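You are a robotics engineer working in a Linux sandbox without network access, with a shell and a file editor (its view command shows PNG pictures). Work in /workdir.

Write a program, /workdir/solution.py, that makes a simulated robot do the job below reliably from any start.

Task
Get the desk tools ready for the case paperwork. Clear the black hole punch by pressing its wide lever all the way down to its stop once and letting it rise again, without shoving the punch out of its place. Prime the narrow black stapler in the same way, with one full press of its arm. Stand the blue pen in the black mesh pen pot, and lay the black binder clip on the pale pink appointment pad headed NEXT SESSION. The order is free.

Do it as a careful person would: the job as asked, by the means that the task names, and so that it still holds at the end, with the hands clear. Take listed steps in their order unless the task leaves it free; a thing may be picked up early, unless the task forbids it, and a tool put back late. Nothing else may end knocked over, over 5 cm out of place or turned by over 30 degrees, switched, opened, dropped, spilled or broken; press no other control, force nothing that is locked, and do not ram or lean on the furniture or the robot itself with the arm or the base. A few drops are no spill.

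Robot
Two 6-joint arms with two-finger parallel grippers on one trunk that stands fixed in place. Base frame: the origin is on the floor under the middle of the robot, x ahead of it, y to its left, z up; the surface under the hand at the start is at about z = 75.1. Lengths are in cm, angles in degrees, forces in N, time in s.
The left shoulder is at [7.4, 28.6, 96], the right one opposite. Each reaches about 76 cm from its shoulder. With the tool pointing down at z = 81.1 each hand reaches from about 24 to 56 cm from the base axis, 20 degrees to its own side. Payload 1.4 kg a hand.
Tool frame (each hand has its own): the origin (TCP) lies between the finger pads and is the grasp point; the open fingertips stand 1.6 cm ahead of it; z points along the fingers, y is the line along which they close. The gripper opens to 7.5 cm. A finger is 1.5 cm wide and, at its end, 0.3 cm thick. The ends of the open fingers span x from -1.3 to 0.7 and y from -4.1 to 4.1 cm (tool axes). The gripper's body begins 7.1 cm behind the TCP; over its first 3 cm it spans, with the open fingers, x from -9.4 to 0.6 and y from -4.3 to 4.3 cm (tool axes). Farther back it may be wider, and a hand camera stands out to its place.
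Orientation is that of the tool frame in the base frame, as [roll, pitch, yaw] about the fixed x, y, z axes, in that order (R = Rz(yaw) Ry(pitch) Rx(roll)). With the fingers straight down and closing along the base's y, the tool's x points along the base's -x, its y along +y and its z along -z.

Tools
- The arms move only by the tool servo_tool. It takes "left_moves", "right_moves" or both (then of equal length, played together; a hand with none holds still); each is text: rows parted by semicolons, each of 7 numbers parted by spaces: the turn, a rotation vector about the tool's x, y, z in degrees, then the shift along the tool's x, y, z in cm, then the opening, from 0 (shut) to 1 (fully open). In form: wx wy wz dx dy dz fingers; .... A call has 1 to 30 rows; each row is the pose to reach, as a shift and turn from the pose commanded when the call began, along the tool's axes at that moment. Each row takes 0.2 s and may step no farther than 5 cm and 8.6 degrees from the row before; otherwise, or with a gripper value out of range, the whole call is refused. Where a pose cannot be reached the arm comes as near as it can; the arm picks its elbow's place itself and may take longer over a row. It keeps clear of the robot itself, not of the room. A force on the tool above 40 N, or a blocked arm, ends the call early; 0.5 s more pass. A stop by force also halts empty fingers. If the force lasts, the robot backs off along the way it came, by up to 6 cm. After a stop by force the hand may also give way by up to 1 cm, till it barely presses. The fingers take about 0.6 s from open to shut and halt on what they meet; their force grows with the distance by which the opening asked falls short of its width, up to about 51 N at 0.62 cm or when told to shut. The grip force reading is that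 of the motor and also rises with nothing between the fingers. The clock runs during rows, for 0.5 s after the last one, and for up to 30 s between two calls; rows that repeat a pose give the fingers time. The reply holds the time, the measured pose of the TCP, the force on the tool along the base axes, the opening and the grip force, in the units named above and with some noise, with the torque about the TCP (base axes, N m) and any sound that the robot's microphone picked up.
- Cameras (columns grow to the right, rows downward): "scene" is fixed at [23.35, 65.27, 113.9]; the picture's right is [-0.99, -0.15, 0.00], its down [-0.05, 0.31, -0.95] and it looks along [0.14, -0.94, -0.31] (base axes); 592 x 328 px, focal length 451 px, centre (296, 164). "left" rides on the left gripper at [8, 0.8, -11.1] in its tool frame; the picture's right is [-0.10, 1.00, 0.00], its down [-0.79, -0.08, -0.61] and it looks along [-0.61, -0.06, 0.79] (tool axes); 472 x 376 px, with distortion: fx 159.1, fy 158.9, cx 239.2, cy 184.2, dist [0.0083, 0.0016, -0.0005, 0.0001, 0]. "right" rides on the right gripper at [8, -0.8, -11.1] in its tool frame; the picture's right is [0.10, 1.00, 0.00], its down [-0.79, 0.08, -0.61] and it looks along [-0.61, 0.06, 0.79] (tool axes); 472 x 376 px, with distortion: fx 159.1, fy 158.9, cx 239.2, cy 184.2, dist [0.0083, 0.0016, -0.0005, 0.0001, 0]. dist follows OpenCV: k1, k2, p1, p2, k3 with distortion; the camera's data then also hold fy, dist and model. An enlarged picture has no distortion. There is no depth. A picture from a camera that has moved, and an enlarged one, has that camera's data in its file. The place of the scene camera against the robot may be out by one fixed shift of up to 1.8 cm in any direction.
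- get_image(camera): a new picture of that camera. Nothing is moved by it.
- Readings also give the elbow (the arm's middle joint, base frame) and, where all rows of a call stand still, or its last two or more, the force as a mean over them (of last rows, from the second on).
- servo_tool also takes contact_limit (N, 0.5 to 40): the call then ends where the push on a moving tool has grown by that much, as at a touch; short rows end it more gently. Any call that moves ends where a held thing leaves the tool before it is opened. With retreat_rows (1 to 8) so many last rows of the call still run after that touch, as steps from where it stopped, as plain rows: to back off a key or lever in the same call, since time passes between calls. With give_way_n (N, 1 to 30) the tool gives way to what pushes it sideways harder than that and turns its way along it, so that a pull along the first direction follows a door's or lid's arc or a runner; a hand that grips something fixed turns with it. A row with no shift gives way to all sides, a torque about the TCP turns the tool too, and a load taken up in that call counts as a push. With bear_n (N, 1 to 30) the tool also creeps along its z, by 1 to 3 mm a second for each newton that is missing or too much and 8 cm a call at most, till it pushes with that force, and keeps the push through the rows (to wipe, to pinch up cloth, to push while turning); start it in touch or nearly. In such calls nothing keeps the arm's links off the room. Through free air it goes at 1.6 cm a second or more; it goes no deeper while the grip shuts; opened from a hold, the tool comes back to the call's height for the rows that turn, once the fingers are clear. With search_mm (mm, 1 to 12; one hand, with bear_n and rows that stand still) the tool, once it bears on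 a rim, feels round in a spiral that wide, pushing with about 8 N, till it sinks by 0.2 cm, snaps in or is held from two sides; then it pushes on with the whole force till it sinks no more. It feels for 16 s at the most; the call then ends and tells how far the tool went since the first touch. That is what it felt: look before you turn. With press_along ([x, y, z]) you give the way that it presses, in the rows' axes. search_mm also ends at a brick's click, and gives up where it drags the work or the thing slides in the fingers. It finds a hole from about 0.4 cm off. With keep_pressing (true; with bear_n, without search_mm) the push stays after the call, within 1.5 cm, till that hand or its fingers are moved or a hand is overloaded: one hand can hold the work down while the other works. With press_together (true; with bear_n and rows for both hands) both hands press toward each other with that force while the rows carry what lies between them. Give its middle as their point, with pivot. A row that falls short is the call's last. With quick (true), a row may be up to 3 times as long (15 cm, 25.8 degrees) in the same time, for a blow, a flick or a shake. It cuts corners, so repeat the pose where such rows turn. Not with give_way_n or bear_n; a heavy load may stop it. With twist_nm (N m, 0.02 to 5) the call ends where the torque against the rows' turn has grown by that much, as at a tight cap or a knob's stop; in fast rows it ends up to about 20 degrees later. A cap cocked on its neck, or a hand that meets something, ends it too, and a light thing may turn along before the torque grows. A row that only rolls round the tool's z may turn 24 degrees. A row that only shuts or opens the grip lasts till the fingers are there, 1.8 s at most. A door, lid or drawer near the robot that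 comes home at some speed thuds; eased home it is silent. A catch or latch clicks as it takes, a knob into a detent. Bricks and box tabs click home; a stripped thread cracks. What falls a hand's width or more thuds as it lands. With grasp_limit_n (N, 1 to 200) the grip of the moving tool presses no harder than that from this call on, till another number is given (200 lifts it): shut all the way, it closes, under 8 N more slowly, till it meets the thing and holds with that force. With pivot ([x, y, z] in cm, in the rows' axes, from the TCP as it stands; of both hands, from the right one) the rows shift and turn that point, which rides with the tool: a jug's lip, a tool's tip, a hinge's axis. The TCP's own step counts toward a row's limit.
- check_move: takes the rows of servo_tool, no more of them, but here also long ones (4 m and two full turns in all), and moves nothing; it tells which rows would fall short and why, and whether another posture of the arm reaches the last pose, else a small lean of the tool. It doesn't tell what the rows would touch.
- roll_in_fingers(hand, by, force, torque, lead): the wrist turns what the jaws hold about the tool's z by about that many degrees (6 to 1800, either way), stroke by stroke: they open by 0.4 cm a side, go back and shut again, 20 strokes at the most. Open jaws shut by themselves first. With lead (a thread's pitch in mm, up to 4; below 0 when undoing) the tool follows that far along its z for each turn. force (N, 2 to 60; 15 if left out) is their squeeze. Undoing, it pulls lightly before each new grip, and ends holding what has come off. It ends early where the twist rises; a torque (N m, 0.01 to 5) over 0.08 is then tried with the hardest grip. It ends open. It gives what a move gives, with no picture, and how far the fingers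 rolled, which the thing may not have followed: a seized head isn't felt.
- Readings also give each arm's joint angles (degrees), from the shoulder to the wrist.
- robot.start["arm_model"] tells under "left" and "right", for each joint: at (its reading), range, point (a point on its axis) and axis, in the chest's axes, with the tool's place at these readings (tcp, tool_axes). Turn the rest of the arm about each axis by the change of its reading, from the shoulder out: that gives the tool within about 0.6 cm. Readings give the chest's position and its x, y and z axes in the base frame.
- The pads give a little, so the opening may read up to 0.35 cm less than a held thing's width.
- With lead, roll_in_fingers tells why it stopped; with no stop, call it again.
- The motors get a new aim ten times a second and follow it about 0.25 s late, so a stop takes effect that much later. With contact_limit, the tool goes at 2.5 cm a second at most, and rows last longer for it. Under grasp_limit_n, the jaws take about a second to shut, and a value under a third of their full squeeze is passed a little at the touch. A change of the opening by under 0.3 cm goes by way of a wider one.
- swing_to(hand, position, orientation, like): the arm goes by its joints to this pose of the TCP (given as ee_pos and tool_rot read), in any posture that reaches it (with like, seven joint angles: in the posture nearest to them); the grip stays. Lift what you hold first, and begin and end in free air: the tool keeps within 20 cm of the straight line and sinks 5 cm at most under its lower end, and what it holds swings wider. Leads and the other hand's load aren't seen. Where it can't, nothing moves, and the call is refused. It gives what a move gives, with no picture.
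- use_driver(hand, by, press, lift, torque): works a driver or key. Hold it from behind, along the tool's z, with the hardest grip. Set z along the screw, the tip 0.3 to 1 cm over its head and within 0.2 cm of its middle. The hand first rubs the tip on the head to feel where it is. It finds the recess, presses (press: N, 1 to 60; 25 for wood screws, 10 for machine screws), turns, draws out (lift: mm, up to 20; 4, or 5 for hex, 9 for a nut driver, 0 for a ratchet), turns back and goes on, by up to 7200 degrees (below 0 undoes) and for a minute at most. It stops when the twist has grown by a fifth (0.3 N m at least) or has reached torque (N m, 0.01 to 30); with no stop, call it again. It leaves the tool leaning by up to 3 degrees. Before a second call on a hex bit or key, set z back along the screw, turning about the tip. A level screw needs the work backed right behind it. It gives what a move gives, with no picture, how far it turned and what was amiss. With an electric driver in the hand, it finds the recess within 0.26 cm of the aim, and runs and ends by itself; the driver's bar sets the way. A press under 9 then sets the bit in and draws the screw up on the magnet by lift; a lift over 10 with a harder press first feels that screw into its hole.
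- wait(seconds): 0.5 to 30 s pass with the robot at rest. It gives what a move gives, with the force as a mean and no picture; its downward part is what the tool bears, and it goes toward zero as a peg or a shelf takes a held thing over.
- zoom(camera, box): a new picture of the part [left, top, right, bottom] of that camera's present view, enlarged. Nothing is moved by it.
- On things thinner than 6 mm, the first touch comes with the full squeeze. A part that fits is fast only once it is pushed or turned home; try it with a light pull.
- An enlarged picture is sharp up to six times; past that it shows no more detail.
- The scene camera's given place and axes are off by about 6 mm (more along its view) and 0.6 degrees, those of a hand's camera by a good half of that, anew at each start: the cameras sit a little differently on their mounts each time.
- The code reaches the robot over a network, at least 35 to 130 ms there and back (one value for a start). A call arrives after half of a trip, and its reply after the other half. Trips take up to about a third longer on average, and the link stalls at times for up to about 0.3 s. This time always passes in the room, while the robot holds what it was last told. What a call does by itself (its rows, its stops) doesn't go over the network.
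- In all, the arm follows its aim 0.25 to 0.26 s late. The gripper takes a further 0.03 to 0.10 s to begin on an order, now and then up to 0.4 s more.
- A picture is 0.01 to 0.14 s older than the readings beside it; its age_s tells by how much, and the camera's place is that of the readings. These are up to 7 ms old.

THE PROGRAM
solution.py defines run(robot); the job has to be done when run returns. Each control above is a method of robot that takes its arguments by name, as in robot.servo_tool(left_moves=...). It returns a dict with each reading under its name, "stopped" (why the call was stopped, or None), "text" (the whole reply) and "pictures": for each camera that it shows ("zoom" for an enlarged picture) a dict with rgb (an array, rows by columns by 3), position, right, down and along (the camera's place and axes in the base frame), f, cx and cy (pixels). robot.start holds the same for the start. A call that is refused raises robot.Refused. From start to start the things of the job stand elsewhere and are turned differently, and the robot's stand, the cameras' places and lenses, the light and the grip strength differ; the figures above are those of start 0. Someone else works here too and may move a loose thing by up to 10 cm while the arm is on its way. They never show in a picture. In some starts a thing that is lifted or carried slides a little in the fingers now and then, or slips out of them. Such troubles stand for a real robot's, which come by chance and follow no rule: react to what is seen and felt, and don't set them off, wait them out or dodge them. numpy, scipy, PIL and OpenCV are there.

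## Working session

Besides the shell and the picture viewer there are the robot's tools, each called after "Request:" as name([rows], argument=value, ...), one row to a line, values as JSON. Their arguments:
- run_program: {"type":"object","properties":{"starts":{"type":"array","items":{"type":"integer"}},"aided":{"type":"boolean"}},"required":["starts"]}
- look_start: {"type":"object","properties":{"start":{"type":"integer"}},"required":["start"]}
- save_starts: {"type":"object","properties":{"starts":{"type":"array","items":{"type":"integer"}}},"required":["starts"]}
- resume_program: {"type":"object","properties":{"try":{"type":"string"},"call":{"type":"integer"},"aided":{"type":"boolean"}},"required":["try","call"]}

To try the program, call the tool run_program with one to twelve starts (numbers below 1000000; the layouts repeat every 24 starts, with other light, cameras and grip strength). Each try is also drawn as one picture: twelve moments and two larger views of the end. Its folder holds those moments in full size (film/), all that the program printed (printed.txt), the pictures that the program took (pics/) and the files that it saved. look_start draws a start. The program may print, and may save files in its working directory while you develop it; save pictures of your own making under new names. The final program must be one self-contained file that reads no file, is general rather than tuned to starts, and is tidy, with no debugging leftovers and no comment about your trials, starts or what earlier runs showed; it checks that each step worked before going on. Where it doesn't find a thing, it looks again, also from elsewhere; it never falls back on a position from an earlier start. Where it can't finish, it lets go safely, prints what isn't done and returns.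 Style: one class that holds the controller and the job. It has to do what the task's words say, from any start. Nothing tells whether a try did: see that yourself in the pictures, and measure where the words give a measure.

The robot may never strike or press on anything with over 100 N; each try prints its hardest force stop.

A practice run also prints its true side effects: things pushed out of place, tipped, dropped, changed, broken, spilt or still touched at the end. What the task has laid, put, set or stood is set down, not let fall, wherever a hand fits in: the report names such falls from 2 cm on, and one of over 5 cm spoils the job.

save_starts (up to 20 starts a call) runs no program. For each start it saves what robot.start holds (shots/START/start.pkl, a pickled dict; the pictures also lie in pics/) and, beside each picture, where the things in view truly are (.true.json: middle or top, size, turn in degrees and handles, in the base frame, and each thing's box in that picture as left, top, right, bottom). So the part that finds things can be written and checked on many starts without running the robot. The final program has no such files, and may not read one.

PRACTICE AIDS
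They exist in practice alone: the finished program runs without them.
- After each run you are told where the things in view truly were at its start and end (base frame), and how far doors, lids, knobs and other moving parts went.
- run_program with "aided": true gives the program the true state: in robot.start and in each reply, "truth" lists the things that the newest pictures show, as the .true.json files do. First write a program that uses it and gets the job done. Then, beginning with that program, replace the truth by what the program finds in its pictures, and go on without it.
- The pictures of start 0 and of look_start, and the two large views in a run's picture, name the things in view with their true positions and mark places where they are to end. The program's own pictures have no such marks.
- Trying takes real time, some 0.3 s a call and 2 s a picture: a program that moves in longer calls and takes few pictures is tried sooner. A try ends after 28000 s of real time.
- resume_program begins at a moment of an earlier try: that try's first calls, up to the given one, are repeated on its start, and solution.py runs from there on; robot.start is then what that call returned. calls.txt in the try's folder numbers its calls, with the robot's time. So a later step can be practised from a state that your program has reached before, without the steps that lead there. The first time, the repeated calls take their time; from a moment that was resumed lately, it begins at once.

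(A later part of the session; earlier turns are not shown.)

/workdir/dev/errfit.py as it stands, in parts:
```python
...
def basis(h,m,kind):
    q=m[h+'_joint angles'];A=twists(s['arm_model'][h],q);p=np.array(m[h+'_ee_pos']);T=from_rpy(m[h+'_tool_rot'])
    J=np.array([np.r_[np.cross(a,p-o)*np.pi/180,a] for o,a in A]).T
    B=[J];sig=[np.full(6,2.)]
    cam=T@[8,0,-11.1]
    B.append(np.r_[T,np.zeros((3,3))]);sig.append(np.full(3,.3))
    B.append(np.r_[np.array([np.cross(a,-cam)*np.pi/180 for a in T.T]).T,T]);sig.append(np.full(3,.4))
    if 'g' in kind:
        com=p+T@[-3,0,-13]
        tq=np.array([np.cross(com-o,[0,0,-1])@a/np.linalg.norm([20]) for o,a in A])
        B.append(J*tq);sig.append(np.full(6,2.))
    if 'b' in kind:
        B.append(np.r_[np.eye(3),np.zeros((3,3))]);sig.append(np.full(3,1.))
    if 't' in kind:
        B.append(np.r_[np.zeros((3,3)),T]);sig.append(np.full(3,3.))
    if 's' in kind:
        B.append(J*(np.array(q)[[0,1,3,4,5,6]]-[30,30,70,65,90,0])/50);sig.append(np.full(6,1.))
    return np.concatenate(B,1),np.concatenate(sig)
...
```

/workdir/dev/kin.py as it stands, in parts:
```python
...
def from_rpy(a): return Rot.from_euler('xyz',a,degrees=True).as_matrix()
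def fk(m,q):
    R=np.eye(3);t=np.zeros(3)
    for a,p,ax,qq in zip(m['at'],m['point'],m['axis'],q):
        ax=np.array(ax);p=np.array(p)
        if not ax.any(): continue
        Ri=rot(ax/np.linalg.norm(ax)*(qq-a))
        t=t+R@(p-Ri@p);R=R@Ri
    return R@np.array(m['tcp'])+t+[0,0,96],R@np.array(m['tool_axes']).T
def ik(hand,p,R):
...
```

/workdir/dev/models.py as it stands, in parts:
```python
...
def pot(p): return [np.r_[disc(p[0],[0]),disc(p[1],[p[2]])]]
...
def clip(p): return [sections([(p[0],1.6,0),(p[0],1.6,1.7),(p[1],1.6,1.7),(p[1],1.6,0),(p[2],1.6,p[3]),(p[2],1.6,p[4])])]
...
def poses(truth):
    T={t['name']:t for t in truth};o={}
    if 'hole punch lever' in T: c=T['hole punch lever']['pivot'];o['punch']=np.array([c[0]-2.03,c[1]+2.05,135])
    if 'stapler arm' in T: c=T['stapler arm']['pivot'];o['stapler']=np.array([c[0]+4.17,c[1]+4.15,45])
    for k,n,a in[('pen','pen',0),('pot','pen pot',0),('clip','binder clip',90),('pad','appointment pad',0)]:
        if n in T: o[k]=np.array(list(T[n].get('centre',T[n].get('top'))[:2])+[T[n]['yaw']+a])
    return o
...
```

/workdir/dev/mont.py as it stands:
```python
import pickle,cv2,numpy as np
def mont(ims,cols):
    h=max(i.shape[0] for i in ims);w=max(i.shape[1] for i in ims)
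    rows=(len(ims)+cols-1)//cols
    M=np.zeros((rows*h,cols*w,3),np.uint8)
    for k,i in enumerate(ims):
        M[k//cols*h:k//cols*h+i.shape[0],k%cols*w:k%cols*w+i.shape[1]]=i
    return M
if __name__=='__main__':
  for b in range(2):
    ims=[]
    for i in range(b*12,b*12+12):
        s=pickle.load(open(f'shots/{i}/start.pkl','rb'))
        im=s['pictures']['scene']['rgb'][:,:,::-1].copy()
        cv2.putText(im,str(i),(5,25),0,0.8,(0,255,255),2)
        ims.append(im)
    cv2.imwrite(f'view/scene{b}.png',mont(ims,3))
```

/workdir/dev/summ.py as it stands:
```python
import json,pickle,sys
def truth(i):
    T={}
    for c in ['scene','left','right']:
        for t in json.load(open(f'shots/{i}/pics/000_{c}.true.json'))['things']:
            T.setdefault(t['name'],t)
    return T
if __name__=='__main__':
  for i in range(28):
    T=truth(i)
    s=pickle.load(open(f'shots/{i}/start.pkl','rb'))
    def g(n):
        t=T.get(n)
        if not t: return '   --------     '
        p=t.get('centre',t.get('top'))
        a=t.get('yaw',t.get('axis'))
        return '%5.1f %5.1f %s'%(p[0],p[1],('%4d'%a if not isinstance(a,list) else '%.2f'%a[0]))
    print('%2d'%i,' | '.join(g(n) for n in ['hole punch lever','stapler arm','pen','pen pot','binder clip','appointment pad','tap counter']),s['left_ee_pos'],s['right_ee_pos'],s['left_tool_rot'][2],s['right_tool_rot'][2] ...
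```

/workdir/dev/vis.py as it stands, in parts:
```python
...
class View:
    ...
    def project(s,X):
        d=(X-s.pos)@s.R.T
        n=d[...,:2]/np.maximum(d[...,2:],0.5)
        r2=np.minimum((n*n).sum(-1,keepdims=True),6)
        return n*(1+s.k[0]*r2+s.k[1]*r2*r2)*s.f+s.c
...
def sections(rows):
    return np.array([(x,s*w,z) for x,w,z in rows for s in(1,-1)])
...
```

Request:
run_program(starts=[5])

```text
start 5: the program ran to its end; ended at 7 s after 15 calls; force stops 0; side effects: none; picture: runs/006_start5/film.png
truly, at the start (base frame, cm): hole punch lever middle [43.9, -11.9, 80.9], turned to -0.0 degrees (shut 0.0, open 16.0); stapler arm middle [30.9, -21.4, 79.2], turned to -0.0 degrees (shut 0.0, open 9.0); pen middle [48.6, 9.8, 75.6], turned 9.0 degrees; pen pot top [66.7, 7.2, 75.5], turned -49.0 degrees; binder clip middle [33.2, 0.6, 75.9], turned -78.0 degrees; appointment pad middle [54.2, -24.8, 75.5], turned 63.0 degrees; red tapping pad middle [24.1, -50.9, 79.4], slid to -0.0 (shut 0.0, open 0.6); yellow tapping pad middle [29.0, -46.0, 79.4], slid to -0.0 (shut 0.0, open 0.6); zero button middle [30.1, -54.5, 79.3], slid to -0.0 (shut 0.0, open 0.6); dial middle [17.3, -59.0, 79.9], turned to 0.0 degrees (shut 0.0, open 355.0); tap counter middle [31.8, -48.8, 76.9], turned -135.0 degrees; green tapping pad middle [33.9, -41.0, 79.4], slid to -0.0 (shut 0.0, open 0.6); counter pointer middle [37.0, -47.4, 78.9], turned to 0.0 degrees (shut 0.0, open 243.0); kitchen timer middle [17.3, -59.0, 76.8], turned -135.0 degrees; tall glass middle [11.3, -66.5, 83.0], turned -135.0 degrees; index card middle [32.5, -65.0, 75.2], turned -133.0 degrees
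truly, at the end (base frame, cm): hole punch lever middle [43.9, -11.9, 80.9], turned to -0.0 degrees (shut 0.0, open 16.0); stapler arm middle [30.9, -21.4, 79.2], turned to -0.0 degrees (shut 0.0, open 9.0); pen middle [48.6, 9.8, 75.6], turned 9.0 degrees; pen pot top [66.7, 7.2, 75.5], turned -49.0 degrees; binder clip middle [33.2, 0.6, 75.9], turned -78.0 degrees; appointment pad middle [54.2, -24.8, 75.5], turned 63.0 degrees; yellow tapping pad middle [29.0, -46.0, 79.4], slid to -0.0 (shut 0.0, open 0.6); green tapping pad middle [33.9, -41.0, 79.4], slid to -0.0 (shut 0.0, open 0.6); red tapping pad middle [24.1, -50.9, 79.4], slid to -0.0 (shut 0.0, open 0.6); counter pointer middle [37.0, -47.4, 78.9], turned to 0.0 degrees (shut 0.0, open 243.0); tap counter middle [31.8, -48.8, 76.9], turned -135.0 degrees; zero button middle [30.1, -54.5, 79.3], slid to -0.0 (shut 0.0, open 0.6); hole punch middle [44.6, -12.6, 77.0], turned -135.0 degrees; dial middle [17.3, -59.0, 79.9], turned to 0.0 degrees (shut 0.0, open 355.0); kitchen timer middle [17.3, -59.0, 76.8], turned -135.0 degrees; metronome weight middle [49.7, -60.9, 89.8], slid to -0.0 (shut -3.0, open 2.8)
truly, parts that move: hole punch lever turns from 0 (shut) to 16 (open) degrees: -0 at the start, -0 to -0 on the way, -0 at the end; stapler arm turns from 0 (shut) to 9 (open) degrees: -0 at the start, -0 to -0 on the way, -0 at the end; red tapping pad slides from 0 (shut) to 6 (open) mm: -0 at the start, -0 to -0 on the way, -0 at the end; yellow tapping pad slides from 0 (shut) to 6 (open) mm: -0 at the start, -0 to -0 on the way, -0 at the end; zero button slides from 0 (shut) to 6 (open) mm: -0 at the start, -0 to -0 on the way, -0 at the end; dial turns from 0 (shut) to 355 (open) degrees: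 0 at the start, 0 to 0 on the way, 0 at the end; green tapping pad slides from 0 (shut) to 6 (open) mm: -0 at the start, -0 to -0 on the way, -0 at the end; counter pointer turns from 0 (shut) to 243 (open) degrees: 0 at the start, 0 to 0 on the way, 0 at the end
92 every row is in reach
87 left hand would fall short: row 15, 16, 17, 18, 19, 20 (row 15: the arm would meet the robot's body; short by 1.1 cm and 0.0 degrees; no clear posture reaches the last pose from here)
82 left hand would fall short: row 15, 16, 17, 18, 19, 20 (row 15: the arm would meet the robot's body; short by 1.1 cm and 0.0 degrees; no clear posture reaches the last pose from here)
78 left hand would fall short: row 15, 16, 17, 18, 19, 20 (row 15: the arm would meet the robot's body; short by 1.1 cm and 0.0 degrees; no clear posture reaches the last pose from here)
```

```bash
cd /workdir/dev && cat > t2.py <<'E'
from vis import *
s,out=pickle.load(open('/workdir/runs/006_start5/data.pkl','rb'))
ims=[]
for c,m,r in out:
    v=View(r['pictures']['zoom'])
    im=(255*(v.rgb[:,:,::-1]/255.)**0.55).astype(np.uint8).copy()
    p=np.array(m['left_ee_pos']);T=from_rpy(m['left_tool_rot']);g=m['left_finger_gap']/2
    for P in [(0,g,0),(0,-g,0),(0,g,1.6),(0,-g,1.6),(1,g,0),(-1,g,0),(1,-g,0),(-1,-g,0),(8,0.8,-11.1),(-9.4,-g,-7.1),(0.6,-g,-7.1)]:
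        u=v.project(p+T@P)
        if abs(u).max()<2000: cv2.circle(im,tuple(u.round().astype(int)),2,(0,0,255),-1)
    ims.append(im)
cv2.imwrite('/workdir/view/a.png',mont(ims,2))
E
python3 t2.py
```

```text
(no output)
```

View /workdir/view/a.png

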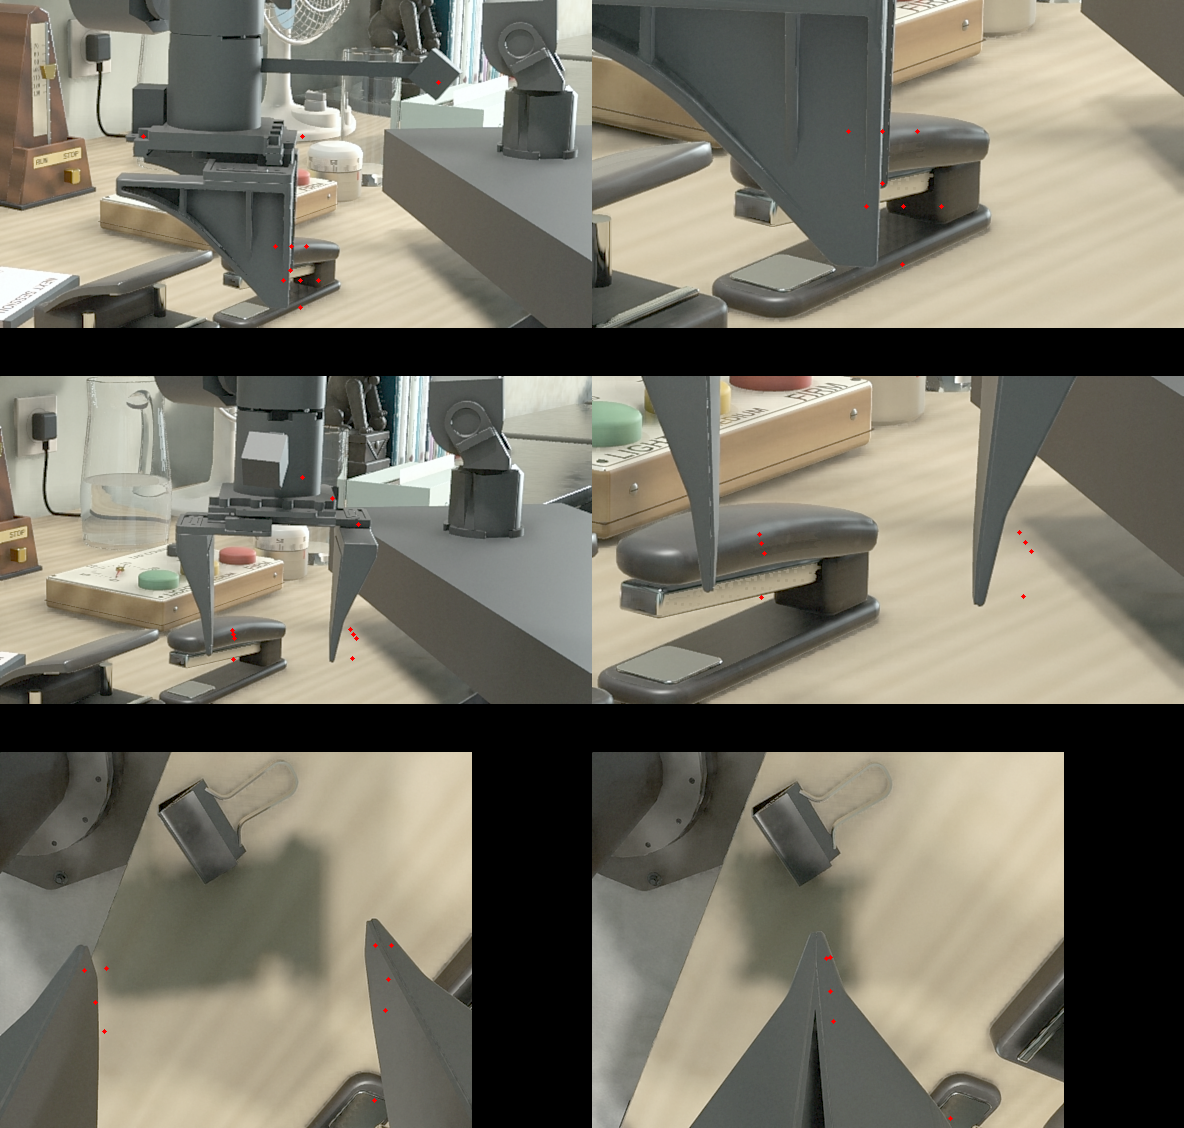

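```bash
mkdir -p /workdir/src && cd /workdir/src && cat > a_head.py <<'E'
"""Press the hole punch and the stapler, lay the binder clip on the pad, stand the pen in its pot.

Things are found by fitting the outlines of simple solids to the pictures. Every fit feeds one
Kalman filter, which holds the places of the things together with the errors of the arms and the
cameras, so the hands are steered by where they truly are. Lengths are in cm, angles in degrees,
and a pose is a 4 x 4 matrix.
"""
from itertools import product
from types import SimpleNamespace

import cv2
import numpy as np
from scipy.spatial.transform import Rotation

DESK = 75.1
WORK_AREA = np.array([[12.0, -44.0], [82.0, 40.0]])
CELL = 0.5
SIDE = {"left": 1, "right": -1}
OTHER = {"left": "right", "right": "left"}
FULL_GAP = 7.5
TIP = 1.6

# The links of an arm, for its inverse kinematics, and the ranges of its six joints.
ARM_BASE = np.array([6.0, 30.0, 96.0])
SHOULDER_OUT, UPPER_ARM, FOREARM, ELBOW_BEND, WRIST_LINK = 2.0, 26.4, 25.23, 13.77, 7.4
WRIST_IN_TOOL = np.array([-4.3, 0.0, -16.67])
JOINT_RANGE = np.array([[-148, -88, ELBOW_BEND + 8, -88, 2, -118], [173, 118, 175, 88, 178, 118]])
BEAM = np.array([[-16.0, -42.0, 77.0], [14.5, 42.0, 86.5]])


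def turn(vector):
    """Rotation matrix of a rotation vector."""
    return cv2.Rodrigues(np.radians(np.asarray(vector, float)))[0]


def turn_vector(matrix):
    return Rotation.from_matrix(matrix[:3, :3]).as_rotvec(degrees=True)


def pose(position=(0, 0, 0), rotation=(0, 0, 0)):
    """Pose from a position and a rotation matrix or vector."""
    result = np.eye(4)
    result[:3, :3] = rotation if np.ndim(rotation) == 2 else turn(rotation)
    result[:3, 3] = position
    return result


def nudge(change):
    return pose(change[:3], change[3:])


def apply(frame, points):
    return np.asarray(points) @ frame[:3, :3].T + frame[:3, 3]


def raised(frame, height):
    return pose((0, 0, height)) @ frame


def lying(x, y, yaw, level=DESK):
    return pose((x, y, level), (0, 0, yaw))


def bearing(vector):
    return np.degrees(np.arctan2(vector[1], vector[0]))


def tool_pose(point, heading, pitch, held_at=(0, 0, 0)):
    """Fingers down with the camera behind them, leaning by pitch toward the heading, and the
    point held_at of the tool frame at the given point."""
    axes = turn((0, 0, heading)) @ turn((0, -pitch, 0)) @ np.diag([-1.0, 1.0, -1.0])
    return pose(np.asarray(point) - axes @ held_at, axes)


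def gap_between(first, second):
    """Distance and angle between two poses."""
    step = np.linalg.inv(first) @ second
    return np.linalg.norm(step[:3, 3]), np.linalg.norm(turn_vector(step))


def straight(start, goal, step=1.0):
    """Poses along the straight way from start to goal, at most step cm and 3 * step degrees apart."""
    shift, spin = goal[:3, 3] - start[:3, 3], turn_vector(np.linalg.inv(start) @ goal)
    count = max(1, int(np.ceil(max(np.linalg.norm(shift), np.linalg.norm(spin) / 3) / step)))
    return [pose(start[:3, 3] + part * shift, start[:3, :3] @ turn(part * spin))
            for part in np.arange(1, count + 1) / count]


def slab(back, front, half_width, bottom, top, radius=0.0):
    """Corners of a box with rounded upright edges."""
    angles = np.radians([0, 45, 90] if radius else [0])
    return np.array([(x + way * radius * np.cos(a), side * (half_width - radius + radius * np.sin(a)), z)
                     for x, way in ((back + radius, -1), (front - radius, 1))
                     for side, a, z in product((1, -1), angles, (bottom, top))])


def mirrored(*corners):
    """Corners of a solid that is symmetric about its x-z plane."""
    return np.array([(x, side * y, z) for x, y, z in corners for side in (1, -1)], float)


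def drum(radius, bottom, top):
    angles = np.linspace(0, 2 * np.pi, 28, endpoint=False)
    return np.array([(radius * np.cos(a), radius * np.sin(a), z) for a in angles for z in (bottom, top)])


def rod(*sections):
    """Corners of a lying round rod from its (x, radius) sections."""
    angles = np.linspace(0, 2 * np.pi, 12, endpoint=False)
    return np.array([(x, r * np.cos(a), PEN_RADIUS + r * np.sin(a)) for x, r in sections for a in angles])


def sample(image, pixels):
    """Values of an image at an array of pixel places with two leading axes; zero outside it."""
    pixels = pixels.astype(np.float32)
    return cv2.remap(image, pixels[..., 0], pixels[..., 1], cv2.INTER_LINEAR)


# Each thing stands on z = 0 of its own frame, with x toward its front. It is drawn in layers of
# convex solids: (channel, solids), where the channel tells how the layer differs from the desk.
PEN_RADIUS, PEN_HALF = 0.5, 7.1
POT_RADIUS, POT_HEIGHT, POT_FLOOR = 4.0, 9.85, 0.4
PAD_HEIGHT = 0.9
LEVER = [(-3.35, 5.15, 3.65), (-0.75, 5.1, 5.9), (2.75, 5.1, 7.05), (4.75, 4.85, 7.4)]
SHAPES = {
    "punch": [("dark", [slab(-5.25, 5.25, 5.75, 0.25, 1.4, 0.95), slab(-4.3, -0.6, 5.1, 1.0, 3.6, 0.4)]
               + [mirrored(a, b, np.add(a, (0.15, 0, -0.55)), np.add(b, (0.15, 0, -0.55)))
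                  for a, b in zip(LEVER, LEVER[1:])])],
    "stapler": [("dark", [slab(-7.5, 7.5, 1.9, 0.2, 0.6, 1.1), slab(-7.05, -4.5, 1.3, 0.6, 3.2, 0.2),
                          mirrored((-7.15, 1.35, 3.0), (-6.9, 1.1, 4.05), (-6.35, 1.75, 3.2), (-4.0, 1.25, 4.85),
                                   (0, 1.35, 5.55), (0, 1.9, 4.35), (4.0, 1.3, 5.85), (6.0, 1.7, 4.95),
                                   (6.7, 0.8, 5.4), (6.75, 0.7, 4.35), (6.6, 0.95, 3.15), (-4.5, 1.1, 2.4))])],
    "pot": [("dark", [drum(POT_RADIUS, 0, POT_HEIGHT)]), ("dark", [drum(POT_RADIUS, 0, 0.8)])],
    "pad": [("pale", [slab(-6.35, 6.35, 4.5, 0.3, PAD_HEIGHT)])],
    "pen": [("dark", [rod((-6.9, 0.3), (-6.2, 0.5), (5.4, 0.5), (6.8, 0.15))]),
            ("blue", [rod((-6.2, 0.5), (2.2, 0.5))])],
    "clip": [("dark", [mirrored((-0.95, 1.6, 0), (-0.95, 1.6, 1.7), (0.1, 1.6, 1.7), (0.1, 1.6, 0),
                                (1.05, 1.6, 0.35), (1.05, 1.6, 1.0))])],
}
FINGER = np.array([(0.65, 0, TIP), (-0.55, 0, TIP), (0.65, 0.22, TIP), (-0.55, 0.22, TIP),
                   (0.7, 0, -0.2), (-1.8, 0, -0.2), (0.7, 0.6, -0.2), (-1.8, 0.6, -0.2)])
FINGER_ROOT = np.array([(0.7, 0, -0.2), (-1.8, 0, -0.2), (0.7, 0.6, -0.2), (0.7, 0, -7.1), (0.7, 2.4, -7.1),
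                        (0.7, 2.4, -5.0), (-9.4, 0, -5.5), (-9.4, 1.8, -5.5)])
GRIPPER_BODY = [slab(-9.4, 0.2, 4.6, -10.5, -6.8), slab(-7.0, -2.0, 3.5, -18.0, -10.0)]

# For the search: the grid's step, the headings to try, and a point that lies inside the thing.
SEARCH = {"punch": (1.0, np.arange(0, 360, 12), (0, 0, 1.5)),
          "stapler": (0.8, np.arange(0, 360, 9), (-2, 0, 4)),
          "pot": (0.8, np.zeros(1), (0, 0, 0.4)),
          "pad": (1.0, np.arange(0, 180, 10), (0, 0, PAD_HEIGHT)),
          "pen": (0.5, np.arange(0, 360, 6), (-1, 0, PEN_RADIUS)),
          "clip": (0.5, np.arange(0, 360, 20), (0, 0, 0.8))}
EDGE_CONTRAST = {"dark": 0.14, "pale": 0.07, "blue": 0.14}
ANYWHERE_ON_DESK = np.array([5.0, 5.0, 0.0, 0.0, 0.0, 30.0])
ARM_PLAY = np.array([0.2, 0.2, 0.2, 0.45, 0.45, 0.45])
E
cat > b_core.py <<'E'


class DeskJob:
    """Controller of the two arms and the cameras, and the job done with them."""

    class Trouble(Exception):
        """A step did not go as planned."""

    def __init__(self, robot):
        self.robot = robot
        self.reading = robot.start
        self.model = robot.start["arm_model"]
        self.read_pose = {}
        self.take_reading(robot.start)
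        self.mount = {hand: np.linalg.inv(self.read_pose[hand]) @ self.camera_reading(robot.start["pictures"][hand])
                      for hand in SIDE}
        self.opening = {hand: 1.0 for hand in SIDE}
        self.things = {name: SimpleNamespace(anchor=None, hand=None) for name in SHAPES}
        self.desk_tint = {}
        cells = np.stack(np.meshgrid(*[np.arange(a, b, CELL) for a, b in WORK_AREA.T], indexing="ij"), -1)
        self.cells = np.dstack([cells, np.full(cells.shape[:2], DESK)])
        self.bare = np.zeros(cells.shape[:2], bool)

        spreads = {("mount", "scene"): [1.3] * 3 + [0.7] * 3}
        for hand in SIDE:
            spreads["arm", hand] = [0.8, 1.0, 1.2, 1.5, 2.0, 2.0] + [0.7] * 3
            spreads["play", hand] = ARM_PLAY
            spreads["mount", hand] = [0.3] * 3 + [0.35] * 3
        spreads.update({name: ANYWHERE_ON_DESK for name in SHAPES})
        ends = np.cumsum([len(spread) for spread in spreads.values()])
        self.slot = {key: np.arange(end - len(spread), end) for (key, spread), end in zip(spreads.items(), ends)}
        self.state = np.zeros(ends[-1])
        self.cover = np.diag(np.concatenate(list(spreads.values())) ** 2)

    # ---------------------------------------------------------------- arms

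    def take_reading(self, reply):
        self.reading = reply
        for hand in SIDE:
            axes = Rotation.from_euler("xyz", reply[f"{hand}_tool_rot"], degrees=True).as_matrix()
            self.read_pose[hand] = pose(reply[f"{hand}_ee_pos"], axes)

    def joints(self, hand):
        return np.delete(self.reading[f"{hand}_joint angles"], 2)

    def gap(self, hand):
        return self.reading[f"{hand}_finger_gap"]

    def forward(self, hand, joints):
        """Pose of the tool at these joint angles, and its change per degree of each joint."""
        model = self.model[hand]
        chain, hinges = pose((0, 0, ARM_BASE[2])), []
        for angle, index in zip(joints, (0, 1, 3, 4, 5, 6)):
            point, axis = np.array(model["point"][index]), np.array(model["axis"][index])
            hinges.append((apply(chain, point), chain[:3, :3] @ axis))
            spin = turn(axis * (angle - model["at"][index]))
            chain = chain @ pose(point - spin @ point, spin)
        tool = chain @ pose(model["tcp"], np.transpose(model["tool_axes"]))
        points, axes = map(np.array, zip(*hinges))
        return tool, np.hstack([np.radians(np.cross(axes, tool[:3, 3] - points)), axes]).T

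    @staticmethod
    def inverse(hand, tool):
        """Joint angles for a pose of the tool, and how far they stay from the joints' ends."""
        side = SIDE[hand]
        wrist = apply(tool, WRIST_IN_TOOL) - ARM_BASE * (1, side, 1)
        out = np.array([wrist[0], wrist[1], 0]) / np.hypot(wrist[0], wrist[1])
        across = np.array([-out[1], out[0], 0])
        fingers = tool[:3, 2]
        link = fingers - across * (fingers @ across)
        link /= np.linalg.norm(link)
        hinge = wrist - WRIST_LINK * link
        far, high = hinge @ out - SHOULDER_OUT, hinge[2]
        cosine = (far ** 2 + high ** 2 - UPPER_ARM ** 2 - FOREARM ** 2) / (2 * UPPER_ARM * FOREARM)
        bend = np.arccos(np.clip(cosine, -1, 1))
        shoulder = bearing((high, far)) - bearing((UPPER_ARM + FOREARM * np.cos(bend), FOREARM * np.sin(bend)))
        elbow = np.degrees(bend) + ELBOW_BEND
        pitch = (bearing((link[2], link @ out)) - shoulder - elbow + 180) % 360 - 180
        unrolled = link[2] * out - (link @ out) * np.array([0, 0, 1])
        joints = np.array([-side * bearing(out), shoulder, elbow, pitch,
                           90 + side * np.degrees(np.arcsin(fingers @ across)),
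                           side * bearing((unrolled @ tool[:3, 0], unrolled @ tool[:3, 1]))])
        return joints, min((joints - JOINT_RANGE[0]).min(), (JOINT_RANGE[1] - joints).min())

    def arm_error(self, hand, jacobian, state):
        """Shift and turn from where the tool is read to where it truly is."""
        offsets = state[self.slot["arm", hand]]
        return jacobian @ offsets[:6] + np.r_[offsets[6:], 0, 0, 0] + state[self.slot["play", hand]]

    def tool(self, hand, state=None, jacobian=None):
        """True pose of a tool."""
        if jacobian is None:
            jacobian = self.forward(hand, self.joints(hand))[1]
        error = self.arm_error(hand, jacobian, self.state if state is None else state)
        read = self.read_pose[hand]
        return pose(read[:3, 3] + error[:3], turn(error[3:]) @ read[:3, :3])

    def as_read(self, hand, tool):
        """What the readings show when the tool truly has this pose."""
        error = self.arm_error(hand, self.forward(hand, self.inverse(hand, tool)[0])[1], self.state)
        return pose(tool[:3, 3] - error[:3], turn(-error[3:]) @ tool[:3, :3])

    # ---------------------------------------------------------------- the filter

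    def frame(self, name, state=None, tools=None):
        """Pose of a thing, on the desk or in a hand; the name of a hand stands for its fingers."""
        state = self.state if state is None else state
        hand = name if name in SIDE else self.things[name].hand
        tool = hand and (tools[hand] if tools else self.tool(hand, state))
        if name in SIDE:
            return tool
        change, anchor = nudge(state[self.slot[name]]), self.things[name].anchor
        return tool @ change @ anchor if hand else anchor @ change

    def put(self, name, frame, hand=None, spread=ANYWHERE_ON_DESK):
        """Forget where a thing was and take it to be about here."""
        thing, slot = self.things[name], self.slot[name]
        thing.hand = hand
        thing.anchor = np.linalg.inv(self.tool(hand)) @ frame if hand else frame
        self.state[slot] = 0
        self.cover[slot, :] = self.cover[:, slot] = 0
        self.cover[slot, slot] = np.square(spread)

    def loosen_play(self, hand, distance):
        """The play in the joints is drawn anew as the arm moves."""
        slot, kept = self.slot["play", hand], np.exp(-distance / 25)
        self.state[slot] *= kept
        self.cover[slot, :] *= kept
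        self.cover[:, slot] *= kept
        self.cover[slot, slot] += (1 - kept ** 2) * ARM_PLAY ** 2

    def placed(self, view, state, names):
        """Poses of the camera and of the named things for a state of the filter."""
        tools = {hand: self.tool(hand, state, view.jacobian[hand]) for hand in SIDE}
        carrier = tools[view.camera] @ self.mount[view.camera] if view.camera in SIDE else view.read_pose
        return (carrier @ nudge(state[self.slot["mount", view.camera]]),
                {name: self.frame(name, state, tools) for name in names})

    def solve(self, view, edges, state):
        """Best state for the edges of some things, its covariance, and how unlikely it is."""
        hands = {view.camera} | {self.things[name].hand for name in edges if name not in SIDE}
        keys = [(kind, hand) for hand in hands & set(SIDE) for kind in ("arm", "play")]
        keys += [("mount", view.camera)] + [name for name in edges if name not in SIDE]
        free = np.concatenate([self.slot[key] for key in keys])
        free = free[self.cover[free, free] > 0]

        def misses(trial):
            camera, frames = self.placed(view, trial, edges)
            return np.concatenate([((self.project(view, camera, apply(frames[name], edge.points)) - edge.pixels)
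                                    * edge.normals).sum(1) for name, edge in edges.items()])

        slack = np.concatenate([edge.slack for edge in edges.values()])
        share = np.concatenate([np.full(len(edge.slack), min(1, 15 / len(edge.slack))) for edge in edges.values()])
        miss, unit = misses(state), np.eye(len(state))
        slope = np.zeros((len(miss), len(state)))
        for index in free:
            slope[:, index] = (misses(state + 0.01 * unit[index]) - miss) / 0.01
        miss, left = miss + slope @ (self.state - state), miss
        for softness in (4, 2, 1, 1):
            weight = share / (slack ** 2 + (left / softness) ** 2)
            cover = np.linalg.solve(unit + self.cover @ (slope.T * weight) @ slope, self.cover)
            pull = -slope.T @ (weight * miss)
            change = cover @ pull
            left = miss + slope @ change
        surprise = change @ (pull - slope.T @ (weight * (slope @ change)))
        return self.state + change, (cover + cover.T) / 2, surprise
E
cat > c_vision.py <<'E'

    # ---------------------------------------------------------------- pictures

    @staticmethod
    def camera_reading(picture):
        axes = np.array([picture["right"], picture["down"], picture["along"]], float).T
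        return pose(picture["position"], Rotation.from_matrix(axes).as_matrix())

    @staticmethod
    def project(view, camera, points):
        local = (points - camera[:3, 3]) @ camera[:3, :3]
        flat = local[..., :2] / np.maximum(local[..., 2:], 0.5)
        square = np.minimum((flat ** 2).sum(-1, keepdims=True), 6)
        return flat * (1 + view.lens[0] * square + view.lens[1] * square ** 2) * view.focal + view.centre

    def optics(self, camera, picture):
        return SimpleNamespace(
            camera=camera, read_pose=self.camera_reading(picture), size=np.array(picture["rgb"].shape[1::-1]),
            focal=np.array([picture["f"], picture.get("fy", picture["f"])]), lens=picture.get("dist", (0, 0)),
            centre=np.array([picture["cx"], picture["cy"]]) - 0.5,
            jacobian={hand: self.forward(hand, self.joints(hand))[1] for hand in SIDE})

    def silhouette(self, view, camera, frame, solids, grow=0):
        mask = np.zeros(view.size[::-1], np.uint8)
        for solid in solids:
            corners = apply(frame, solid)
            if ((corners - camera[:3, 3]) @ camera[:3, 2]).max() > 1:
                pixels = np.clip(self.project(view, camera, corners), -5000, 5000)
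                cv2.fillConvexPoly(mask, cv2.convexHull(pixels.round().astype(np.int32)), 1)
        return cv2.dilate(mask, np.ones((2 * grow + 1,) * 2, np.uint8)) > 0

    def fingers(self, hand, *solids):
        return [(solid + (0, self.gap(hand) / 2, 0)) * (1, side, 1) for solid in solids for side in (1, -1)]

    def layers(self, name):
        if name in SIDE:
            return [("dark", self.fingers(name, FINGER))]
        return SHAPES[name][-1:] if self.things[name].hand else SHAPES[name]

    def develop(self, camera, picture):
        """A picture with its optics, its channels and the part that no gripper hides."""
        view = self.optics(camera, picture)
        if camera in SIDE:
            self.read_pose[camera] = view.read_pose @ np.linalg.inv(self.mount[camera])
        eye, tools = self.placed(view, self.state, SIDE)
        view.open = np.ones(view.size[::-1], bool)
        for hand, tool in tools.items():
            grow = int(view.focal[0] * (0.03 if hand == camera else 0.04))
            view.open &= ~self.silhouette(view, eye, tool, self.fingers(hand, FINGER, FINGER_ROOT) + GRIPPER_BODY, grow)
        view.colour = cv2.GaussianBlur(picture["rgb"].astype(np.float32), (0, 0), 0.8) + 6
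        view.grey = view.colour[..., :2].mean(2)
        smooth = cv2.GaussianBlur(view.colour, (0, 0), 1.0)
        tint = smooth[..., ::2] / smooth[..., :2].mean(2, keepdims=True)
        spots = self.project(view, eye, self.cells)
        seen = sample(view.open.astype(np.float32), spots) > 0.99
        if camera not in self.desk_tint:
            tints, greys = sample(tint, spots)[seen], sample(view.grey, spots)[seen]
            tints = tints[greys > 0.8 * np.median(greys)]
            self.desk_tint[camera] = np.median(tints[tints[:, 1] < np.percentile(tints[:, 1], 60)], axis=0)
        view.tint = tint - self.desk_tint[camera]
        wood = view.open & (abs(view.tint) < (0.06, 0.09)).all(2)
        view.level = np.percentile(view.grey[wood], 70) if wood.any() else view.grey.mean()
        view.wood = cv2.morphologyEx((wood & (view.grey > 0.4 * view.level)).astype(np.uint8), cv2.MORPH_OPEN,
                                     np.ones((3, 3), np.uint8))
        bluer = view.colour[..., 2] - float(self.desk_tint[camera][1]) * view.grey
        view.channel = {"dark": -view.grey, "pale": bluer,
                        "blue": view.colour[..., 2] - float(self.desk_tint[camera][1] + 0.2) * view.grey}
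        return view

    def outline(self, view, camera, frame, solids, spacing):
        """Points along the joint outline of some solids, in their own frame, and its normals."""
        hulls = []
        for solid in solids:
            pixels = self.project(view, camera, apply(frame, solid)).astype(np.float32)
            order = cv2.convexHull(pixels, returnPoints=False)[:, 0]
            order = np.append(order, order[0])
            sides = np.diff(pixels[order], axis=0)
            lengths = np.hypot(*sides.T) + 1e-6
            hulls.append((solid[order], pixels[order], sides[:, ::-1] * (1, -1) / lengths[:, None], lengths))
        spacing = max(spacing, sum(hull[3].sum() for hull in hulls) / 600)
        points, normals = [], []
        for corners, pixels, outward, lengths in hulls:
            marks = np.r_[0, np.cumsum(lengths)]
            along = np.arange(spacing / 2, marks[-1], spacing)
            side = np.searchsorted(marks, along, "right") - 1
            part = ((along - marks[side]) / lengths[side])[:, None]
            beyond = pixels[side] * (1 - part) + pixels[side + 1] * part + 1.5 * outward[side]
            outer = np.ones(len(along), bool)
            for _, other, other_outward, _ in hulls:
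                outer &= (beyond @ other_outward.T - (other[:-1] * other_outward).sum(1)).max(1) > 0
            points.append((corners[side] * (1 - part) + corners[side + 1] * part)[outer])
            normals.append(outward[side][outer])
        return np.concatenate(points), np.concatenate(normals)

    def visible(self, view, name):
        """Where in a picture the outline of a thing can show: not at a gripper or another thing."""
        known = [other for other in SHAPES if other not in (name, "pad") and self.things[other].anchor is not None]
        eye, frames = self.placed(view, self.state, known + list(SIDE))
        if name in SIDE:
            roots = self.fingers(name, FINGER_ROOT)
            return (~self.silhouette(view, eye, frames[name], roots, int(view.focal[0] * 0.02))).astype(np.float32)
        mask = view.open.copy()
        if not self.things[name].hand:
            for other in known:
                mask &= ~self.silhouette(view, eye, frames[other], SHAPES[other][0][1], 1)
        return mask.astype(np.float32)

    def edges(self, view, name, camera, frame, visible, reach):
        """The edges in a picture within reach (cm) of a thing's outline, and how well they fit it."""
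        depth = (frame[:3, 3] - camera[:3, 3]) @ camera[:3, 2]
        if depth < 5:
            return None
        scale = view.focal[0] / depth
        reach = np.ceil(max(2.5, reach * scale))
        offsets, width = np.arange(-reach - 1.5, reach + 1.6, 0.5), 6
        found, shown, total, supports = [], 0, 0, []
        for kind, solids in self.layers(name):
            points, normals = self.outline(view, camera, frame, solids, 2.5)
            if not len(points):
                return None
            pixels = self.project(view, camera, apply(frame, points))
            seen = sample(visible, pixels[:, None] + np.array([-2, 0, 3])[:, None] * normals[:, None]).min(1) > 0.99
            across = pixels[:, None] + offsets[:, None] * normals[:, None]
            profile, light = sample(view.channel[kind], across), sample(view.grey, across)
            rise = (profile[:, :-width] - profile[:, width:]) / np.maximum(
                np.maximum(light[:, :-width], light[:, width:]), 0.5 * light.max(1, keepdims=True) + 1)
            inside = sample(visible, across) > 0.99
            rise *= inside[:, :-width] & inside[:, width:]
            places = offsets[width // 2:-width // 2]
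            sharp = (profile[:, :-width] - profile[:, width:]) * (rise > EDGE_CONTRAST[kind])
            best = np.clip((sharp * (1 - 0.5 * (places / reach) ** 2)).argmax(1), 1, len(places) - 2)
            before, peak, after = (sharp[np.arange(len(best)), best + step] for step in (-1, 0, 1))
            shift = places[best] + 0.25 * np.clip((before - after) / np.minimum(before - 2 * peak + after, -1e-3), -1, 1)
            slack = np.hypot(0.7, scale * (0.15 if kind == "pale" else 0.03 if name in SIDE else 0.07))
            good = seen & (peak > 0)
            found.append((points[good], normals[good], (pixels + shift[:, None] * normals)[good],
                          np.full(good.sum(), slack)))
            supports.append((good & (abs(shift) < 1.7 * slack)).sum() / max(seen.sum(), 1))
            shown, total = shown + seen.sum(), total + len(seen)
        points, normals, pixels, slack = map(np.concatenate, zip(*found))
        if len(points) < 8:
            return None
        return SimpleNamespace(points=points, normals=normals, pixels=pixels, slack=slack, frame=frame,
                               support=min(supports), shown=shown / total)

    def refine(self, view, name, camera, frame, visible):
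        """Slide and turn a lying thing until its outline sits on the edges of the picture."""
        for reach in (0.8, 0.6, 0.4, 0.3):
            edge = self.edges(view, name, camera, frame, visible, reach)
            if edge is None:
                return None
            miss, *moved = [((self.project(view, camera, apply(frame @ lying(*step, 0), edge.points)) - edge.pixels)
                             * edge.normals).sum(1) for step in np.vstack([np.zeros(3), 0.01 * np.eye(3)])]
            slope, change = (np.transpose(moved) - miss[:, None]) / 0.01, np.zeros(3)
            for softness in (3, 1.5, 1):
                weight = 1 / (edge.slack ** 2 + ((miss + slope @ change) / softness) ** 2)
                change = -np.linalg.solve((slope.T * weight) @ slope + np.diag([3, 3, 0.02]), slope.T @ (weight * miss))
            frame = frame @ lying(*change, 0)
        return self.edges(view, name, camera, frame, visible, 0.3)

    def candidates(self, view, name, camera, visible, near=None, radius=None):
        """Poses at which a picture shows something like a thing, the best first."""
        step, headings, core = SEARCH[name]
        level = DESK if near is None else near[2, 3]
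        low, high = WORK_AREA if near is None else (near[:2, 3] - radius, near[:2, 3] + radius)
        grid = np.array(list(product(np.arange(low[0], high[0], step), np.arange(low[1], high[1], step), [level])))
        pixels = self.project(view, camera, grid + (0, 0, core[2]))[None]
        kind = SHAPES[name][-1][0]
        value, light = sample(view.channel[kind], pixels)[0], sample(view.grey, pixels)[0]
        likely = light < 0.8 * view.level if kind == "dark" else value > 0.1 * light
        likely &= (sample(visible, pixels)[0] > 0.99) & ((grid - camera[:3, 3]) @ camera[:3, 2] > 5)
        if near is None and view.wood.any():
            desk = cv2.fillConvexPoly(np.zeros_like(view.grey), cv2.convexHull(cv2.findNonZero(view.wood)), 1)
            likely &= sample(desk, pixels)[0] > 0
        seeds, hits = grid[likely], []
        tiles = np.floor(seeds[:, :2] / 10)
        for tile in np.unique(tiles, axis=0):
            spots = seeds[(tiles == tile).all(1)]
            middle = spots.mean(0)
            scale = view.focal[0] / ((middle - camera[:3, 3]) @ camera[:3, 2])
            for heading in headings:
                frame = pose(middle, (0, 0, heading)) @ pose((-core[0], 0, 0))
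                scores = []
                for kind, solids in SHAPES[name]:
                    points, normals = self.outline(view, camera, frame, solids, max(2.0, 0.9 * step * scale))
                    pixels = self.project(view, camera, apply(frame, points) + (spots - middle)[:, None])
                    inner, outer = (pixels + way * max(1.5, 0.7 * step * scale) * normals for way in (-1, 1))
                    seen = np.minimum(sample(visible, inner), sample(visible, outer))
                    rise = ((sample(view.channel[kind], inner) - sample(view.channel[kind], outer))
                            / np.maximum(sample(view.grey, inner), sample(view.grey, outer)).clip(1))
                    votes = np.clip(rise / (3 * EDGE_CONTRAST[kind]), -0.3, 1) * seen
                    scores.append(votes.sum(1) / np.maximum(seen.sum(1), 0.7 * len(points) + 1))
                scores = np.mean(scores, axis=0)
                hits += [(scores[index], pose(spots[index] - middle) @ frame) for index in np.argsort(-scores)[:2]]
        chosen = []
        for score, frame in sorted(hits, key=lambda hit: -hit[0])[:200]:
            close = [other for other in chosen if np.linalg.norm(other[:3, 3] - frame[:3, 3]) < 3]
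            if score > 0.3 and len(close) < 3 and all(other[:3, 0] @ frame[:3, 0] < 0.8 for other in close):
                chosen.append(frame)
        return chosen[:9]

    def looks_right(self, view, name, camera, frame):
        """Whether the colours within and around an outline are those of the thing."""
        solids = SHAPES[name][-1][1]
        within = self.silhouette(view, camera, frame, solids)
        around = self.silhouette(view, camera, frame, SHAPES[name][0][1], 7) & view.open
        around &= ~self.silhouette(view, camera, frame, SHAPES[name][0][1], 2)
        within &= view.open
        if not within.any() or not around.any():
            return False
        red, blue = view.tint[within].T + self.desk_tint[view.camera][:, None]
        light = np.median(view.grey[within]) / view.level
        desk_red, desk_blue = self.desk_tint[view.camera]
        view.stats = (light, np.median(red) / desk_red, np.median(blue) / desk_blue, np.percentile(blue, 85) / desk_blue,
                      np.median(view.tint[around][:, 1]), np.median(view.grey[around]) / view.level)
        return True

    def recognise(self, view, name, near=None, radius=None):
        """Fits of a lying thing to a picture, the best first."""
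        camera, visible = self.placed(view, self.state, ())[0], self.visible(view, name)
        fits = [self.refine(view, name, camera, frame, visible)
                for frame in self.candidates(view, name, camera, visible, near, radius)]
        fits = [fit for fit in fits if fit and fit.shown > 0.5 and self.looks_right(view, name, camera, fit.frame)]
        return sorted(fits, key=lambda fit: -fit.support)
E
cat > ../dev/build.sh <<'E'
#!/bin/bash
cd /workdir/src && cat [a-z]_*.py > ../dev/job.py
E
chmod +x ../dev/build.sh; ../dev/build.sh
cat > ../dev/t3.py <<'E'
import sys,pickle,time,json
from job import *
from mont import mont
from summ import truth
import models,os
os.chdir('/workdir')
def tposes(T):
    P=models.poses(T)
    if 'clip' in P:
        a=np.radians(P['clip'][2]);P['clip'][:2]-=1.5*np.array([np.cos(a),np.sin(a)])
    return P
if __name__=='__main__':
  rows=[]
  for i in range(int(sys.argv[1]),int(sys.argv[2])):
    s=pickle.load(open(f'shots/{i}/start.pkl','rb'));P=tposes(list(truth(i).values()))
    J=DeskJob(SimpleNamespace(start=s))
    for h in SIDE:
        v=J.develop(h,s['pictures'][h]);cam=J.placed(v,J.state,())[0]
        for n in SHAPES:
            t=time.time();F=J.recognise(v,n);t=time.time()-t
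            for k,f in enumerate(F):
                J.looks_right(v,n,cam,f.frame)
                d=np.linalg.norm(f.frame[:2,3]-P[n][:2]);da=(bearing(f.frame[:3,0])-P[n][2]+180)%360-180
                rows.append((i,h,n,k,d,da,f.support,f.shown,t,v.stats,f.frame[:2,3]))
  pickle.dump(rows,open(f'dev/rows{sys.argv[1]}.pkl','wb'))
E
cd ../dev; export OMP_NUM_THREADS=1 OPENBLAS_NUM_THREADS=1; time (python3 t3.py 0 12 & python3 t3.py 12 24; wait)
cat > t4.py <<'E'
import pickle,numpy as np
np.set_printoptions(precision=2,suppress=True,linewidth=200)
R=pickle.load(open('rows0.pkl','rb'))+pickle.load(open('rows12.pkl','rb'))
for n in ['punch','stapler','pot','pad','pen','clip']:
    r=[x for x in R if x[2]==n];print('=====',n,'time',np.mean([x[8] for x in r]))
    per={'pot':1e-9,'pad':180,'clip':180}.get(n,360)
    ok=lambda x:x[4]<5.5 and (n=='pot' or abs((x[5]+per/2)%per-per/2)<20)
    T=[x for x in r if x[3]==0 and ok(x)];F=[x for x in r if x[4]>7];W=[x for x in r if x[3]==0 and x[4]<5.5 and not ok(x)]
    print('true',len(T),'support',np.percentile([x[6] for x in T],[0,10,25,50,100]));print(np.percentile([x[9] for x in T],[0,50,100],axis=0))
    print('wrong yaw',[(x[0],x[1][0],round(x[5]),round(x[6],2),round(x[7],2)) for x in W])
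    for x in sorted(F,key=lambda x:-x[6])[:4]: print('  false',x[0],x[1],x[10],'%.2f %.2f'%x[6:8],np.array(x[9]))
E
python3 t4.py | sed 's/np.float64//g'
```

```text
===== punch time 0.9340625003659182
true 34 support [0.7  0.84 0.89 0.97 1.  ]
[[ 0.22  0.95  1.16  1.21 -0.02  0.74]
 [ 0.36  0.97  1.21  1.24  0.01  0.99]
 [ 0.49  0.97  1.26  1.3   0.04  1.07]]
wrong yaw []
  false 10 left [ 57.9 -33.8] 0.91 0.52 [ 0.48  0.95  1.36  1.66 -0.01  0.91]
  false 4 left [ 63.49 -32.96] 0.83 0.69 [ 0.49  0.96  1.38  1.65 -0.01  0.98]
  false 8 left [ 63.1  -33.11] 0.80 0.71 [0.61 0.94 1.39 1.69 0.01 1.08]
  false 13 left [ 67.18 -32.83] 0.80 0.55 [0.53 0.93 1.42 1.71 0.04 0.95]
===== stapler time 0.893547460717975
true 46 support [0.73 0.88 0.91 0.95 1.  ]
[[ 0.12  0.94  1.03  1.18 -0.02  0.43]
 [ 0.29  0.97  1.17  1.26  0.01  0.79]
 [ 0.5   0.99  1.3   1.34  0.06  1.08]]
wrong yaw [(17, 'l', 180, (0.62), (1.0))]
  false 1 right [44.39 -6.55] 0.93 0.56 [0.44 0.96 1.22 1.24 0.02 1.02]
  false 1 right [44.43 -6.6 ] 0.91 0.56 [0.44 0.96 1.22 1.24 0.02 1.02]
  false 20 right [ 73.46 -15.62] 0.86 0.54 [ 0.31  0.94  1.32  1.35 -0.01  1.03]
  false 5 left [48.14 27.97] 0.85 0.55 [0.41 0.94 1.19 1.35 0.28 0.54]
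===== pot time 0.06817541933721966
true 29 support [0.55 0.67 0.79 0.88 1.  ]
[[ 0.27  0.96  1.13  1.23 -0.    0.74]
 [ 0.31  0.98  1.2   1.25  0.01  1.06]
 [ 0.37  0.99  1.25  1.28  0.24  1.35]]
wrong yaw []
  false 16 right [ 56.88 -44.49] 0.74 0.57 [ 0.59  1.04  0.8   0.96 -0.01  0.78]
  false 0 right [ 80.79 -25.94] 0.71 0.52 [ 0.26  0.93  1.31  1.34 -0.    0.9 ]
  false 20 right [ 59.77 -44.09] 0.65 0.65 [ 0.63  1.04  0.8   0.97 -0.01  0.79]
  false 20 right [ 75.56 -12.23] 0.62 0.52 [ 0.31  0.94  1.32  1.34 -0.    1.01]
===== pad time 0.18300148379595982
true 22 support [0.59 0.74 0.83 0.93 1.  ]
[[ 0.76  0.95  1.2   1.22 -0.01  0.73]
 [ 1.43  0.99  1.24  1.25  0.    1.  ]
 [ 2.09  0.99  1.34  1.39  0.04  1.16]]
wrong yaw [(22, 'r', 94, (0.77), (0.57))]
  false 4 left [ 65.52 -36.24] 1.00 0.80 [ 0.47  0.94  1.57  1.65 -0.    0.94]
  false 4 left [ 65.36 -36.34] 1.00 0.80 [ 0.46  0.94  1.56  1.65 -0.01  0.95]
  false 5 right [ 66.4  -39.22] 1.00 0.56 [ 0.37  0.96  1.48  1.68 -0.01  0.89]
  false 8 left [ 64.96 -35.24] 1.00 0.80 [0.57 0.94 1.64 1.7  0.02 0.88]
===== pen time 0.21725553296312525
true 39 support [0.76 0.81 0.88 0.91 1.  ]
[[0.4  0.91 1.31 1.42 0.   0.68]
 [0.6  0.94 1.49 1.68 0.01 1.02]
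 [0.76 0.96 1.72 2.13 0.03 1.13]]
wrong yaw [(7, 'r', 178, (0.53), (0.54)), (21, 'l', 174, (0.52), (0.57))]
  false 22 right [39.74 11.24] 0.67 1.00 [0.51 0.91 1.59 1.88 0.03 0.78]
  false 20 left [ 53.92 -28.3 ] 0.63 0.57 [ 0.38  0.98  1.34  1.6  -0.01  0.97]
  false 18 right [ 67.08 -29.1 ] 0.60 0.60 [ 0.52  0.96  1.47  1.71 -0.    0.93]
  false 20 left [ 50.88 -31.12] 0.60 0.67 [ 0.39  0.98  1.34  1.61 -0.01  0.97]
===== clip time 0.30074883596546154
true 41 support [0.94 1.   1.   1.   1.  ]
[[ 0.3   0.96  1.04  1.15 -0.01  0.78]
 [ 0.4   0.98  1.12  1.24  0.02  0.99]
 [ 0.61  0.99  1.22  1.37  0.04  1.07]]
wrong yaw []
  false 1 left [ 60.65 -39.07] 1.00 0.77 [ 0.33  0.98  1.14  1.39 -0.    0.88]
  false 1 left [ 60.66 -38.87] 1.00 0.69 [ 0.29  0.97  1.2   1.42 -0.    0.88]
  false 1 left [ 60.61 -38.95] 1.00 0.69 [ 0.31  0.98  1.15  1.37 -0.    0.88]
  false 1 left [45.83 -4.8 ] 1.00 0.62 [0.25 0.98 1.11 1.3  0.01 1.02]
real	1m3.313s
user	2m5.166s
sys	0m0.210s
```

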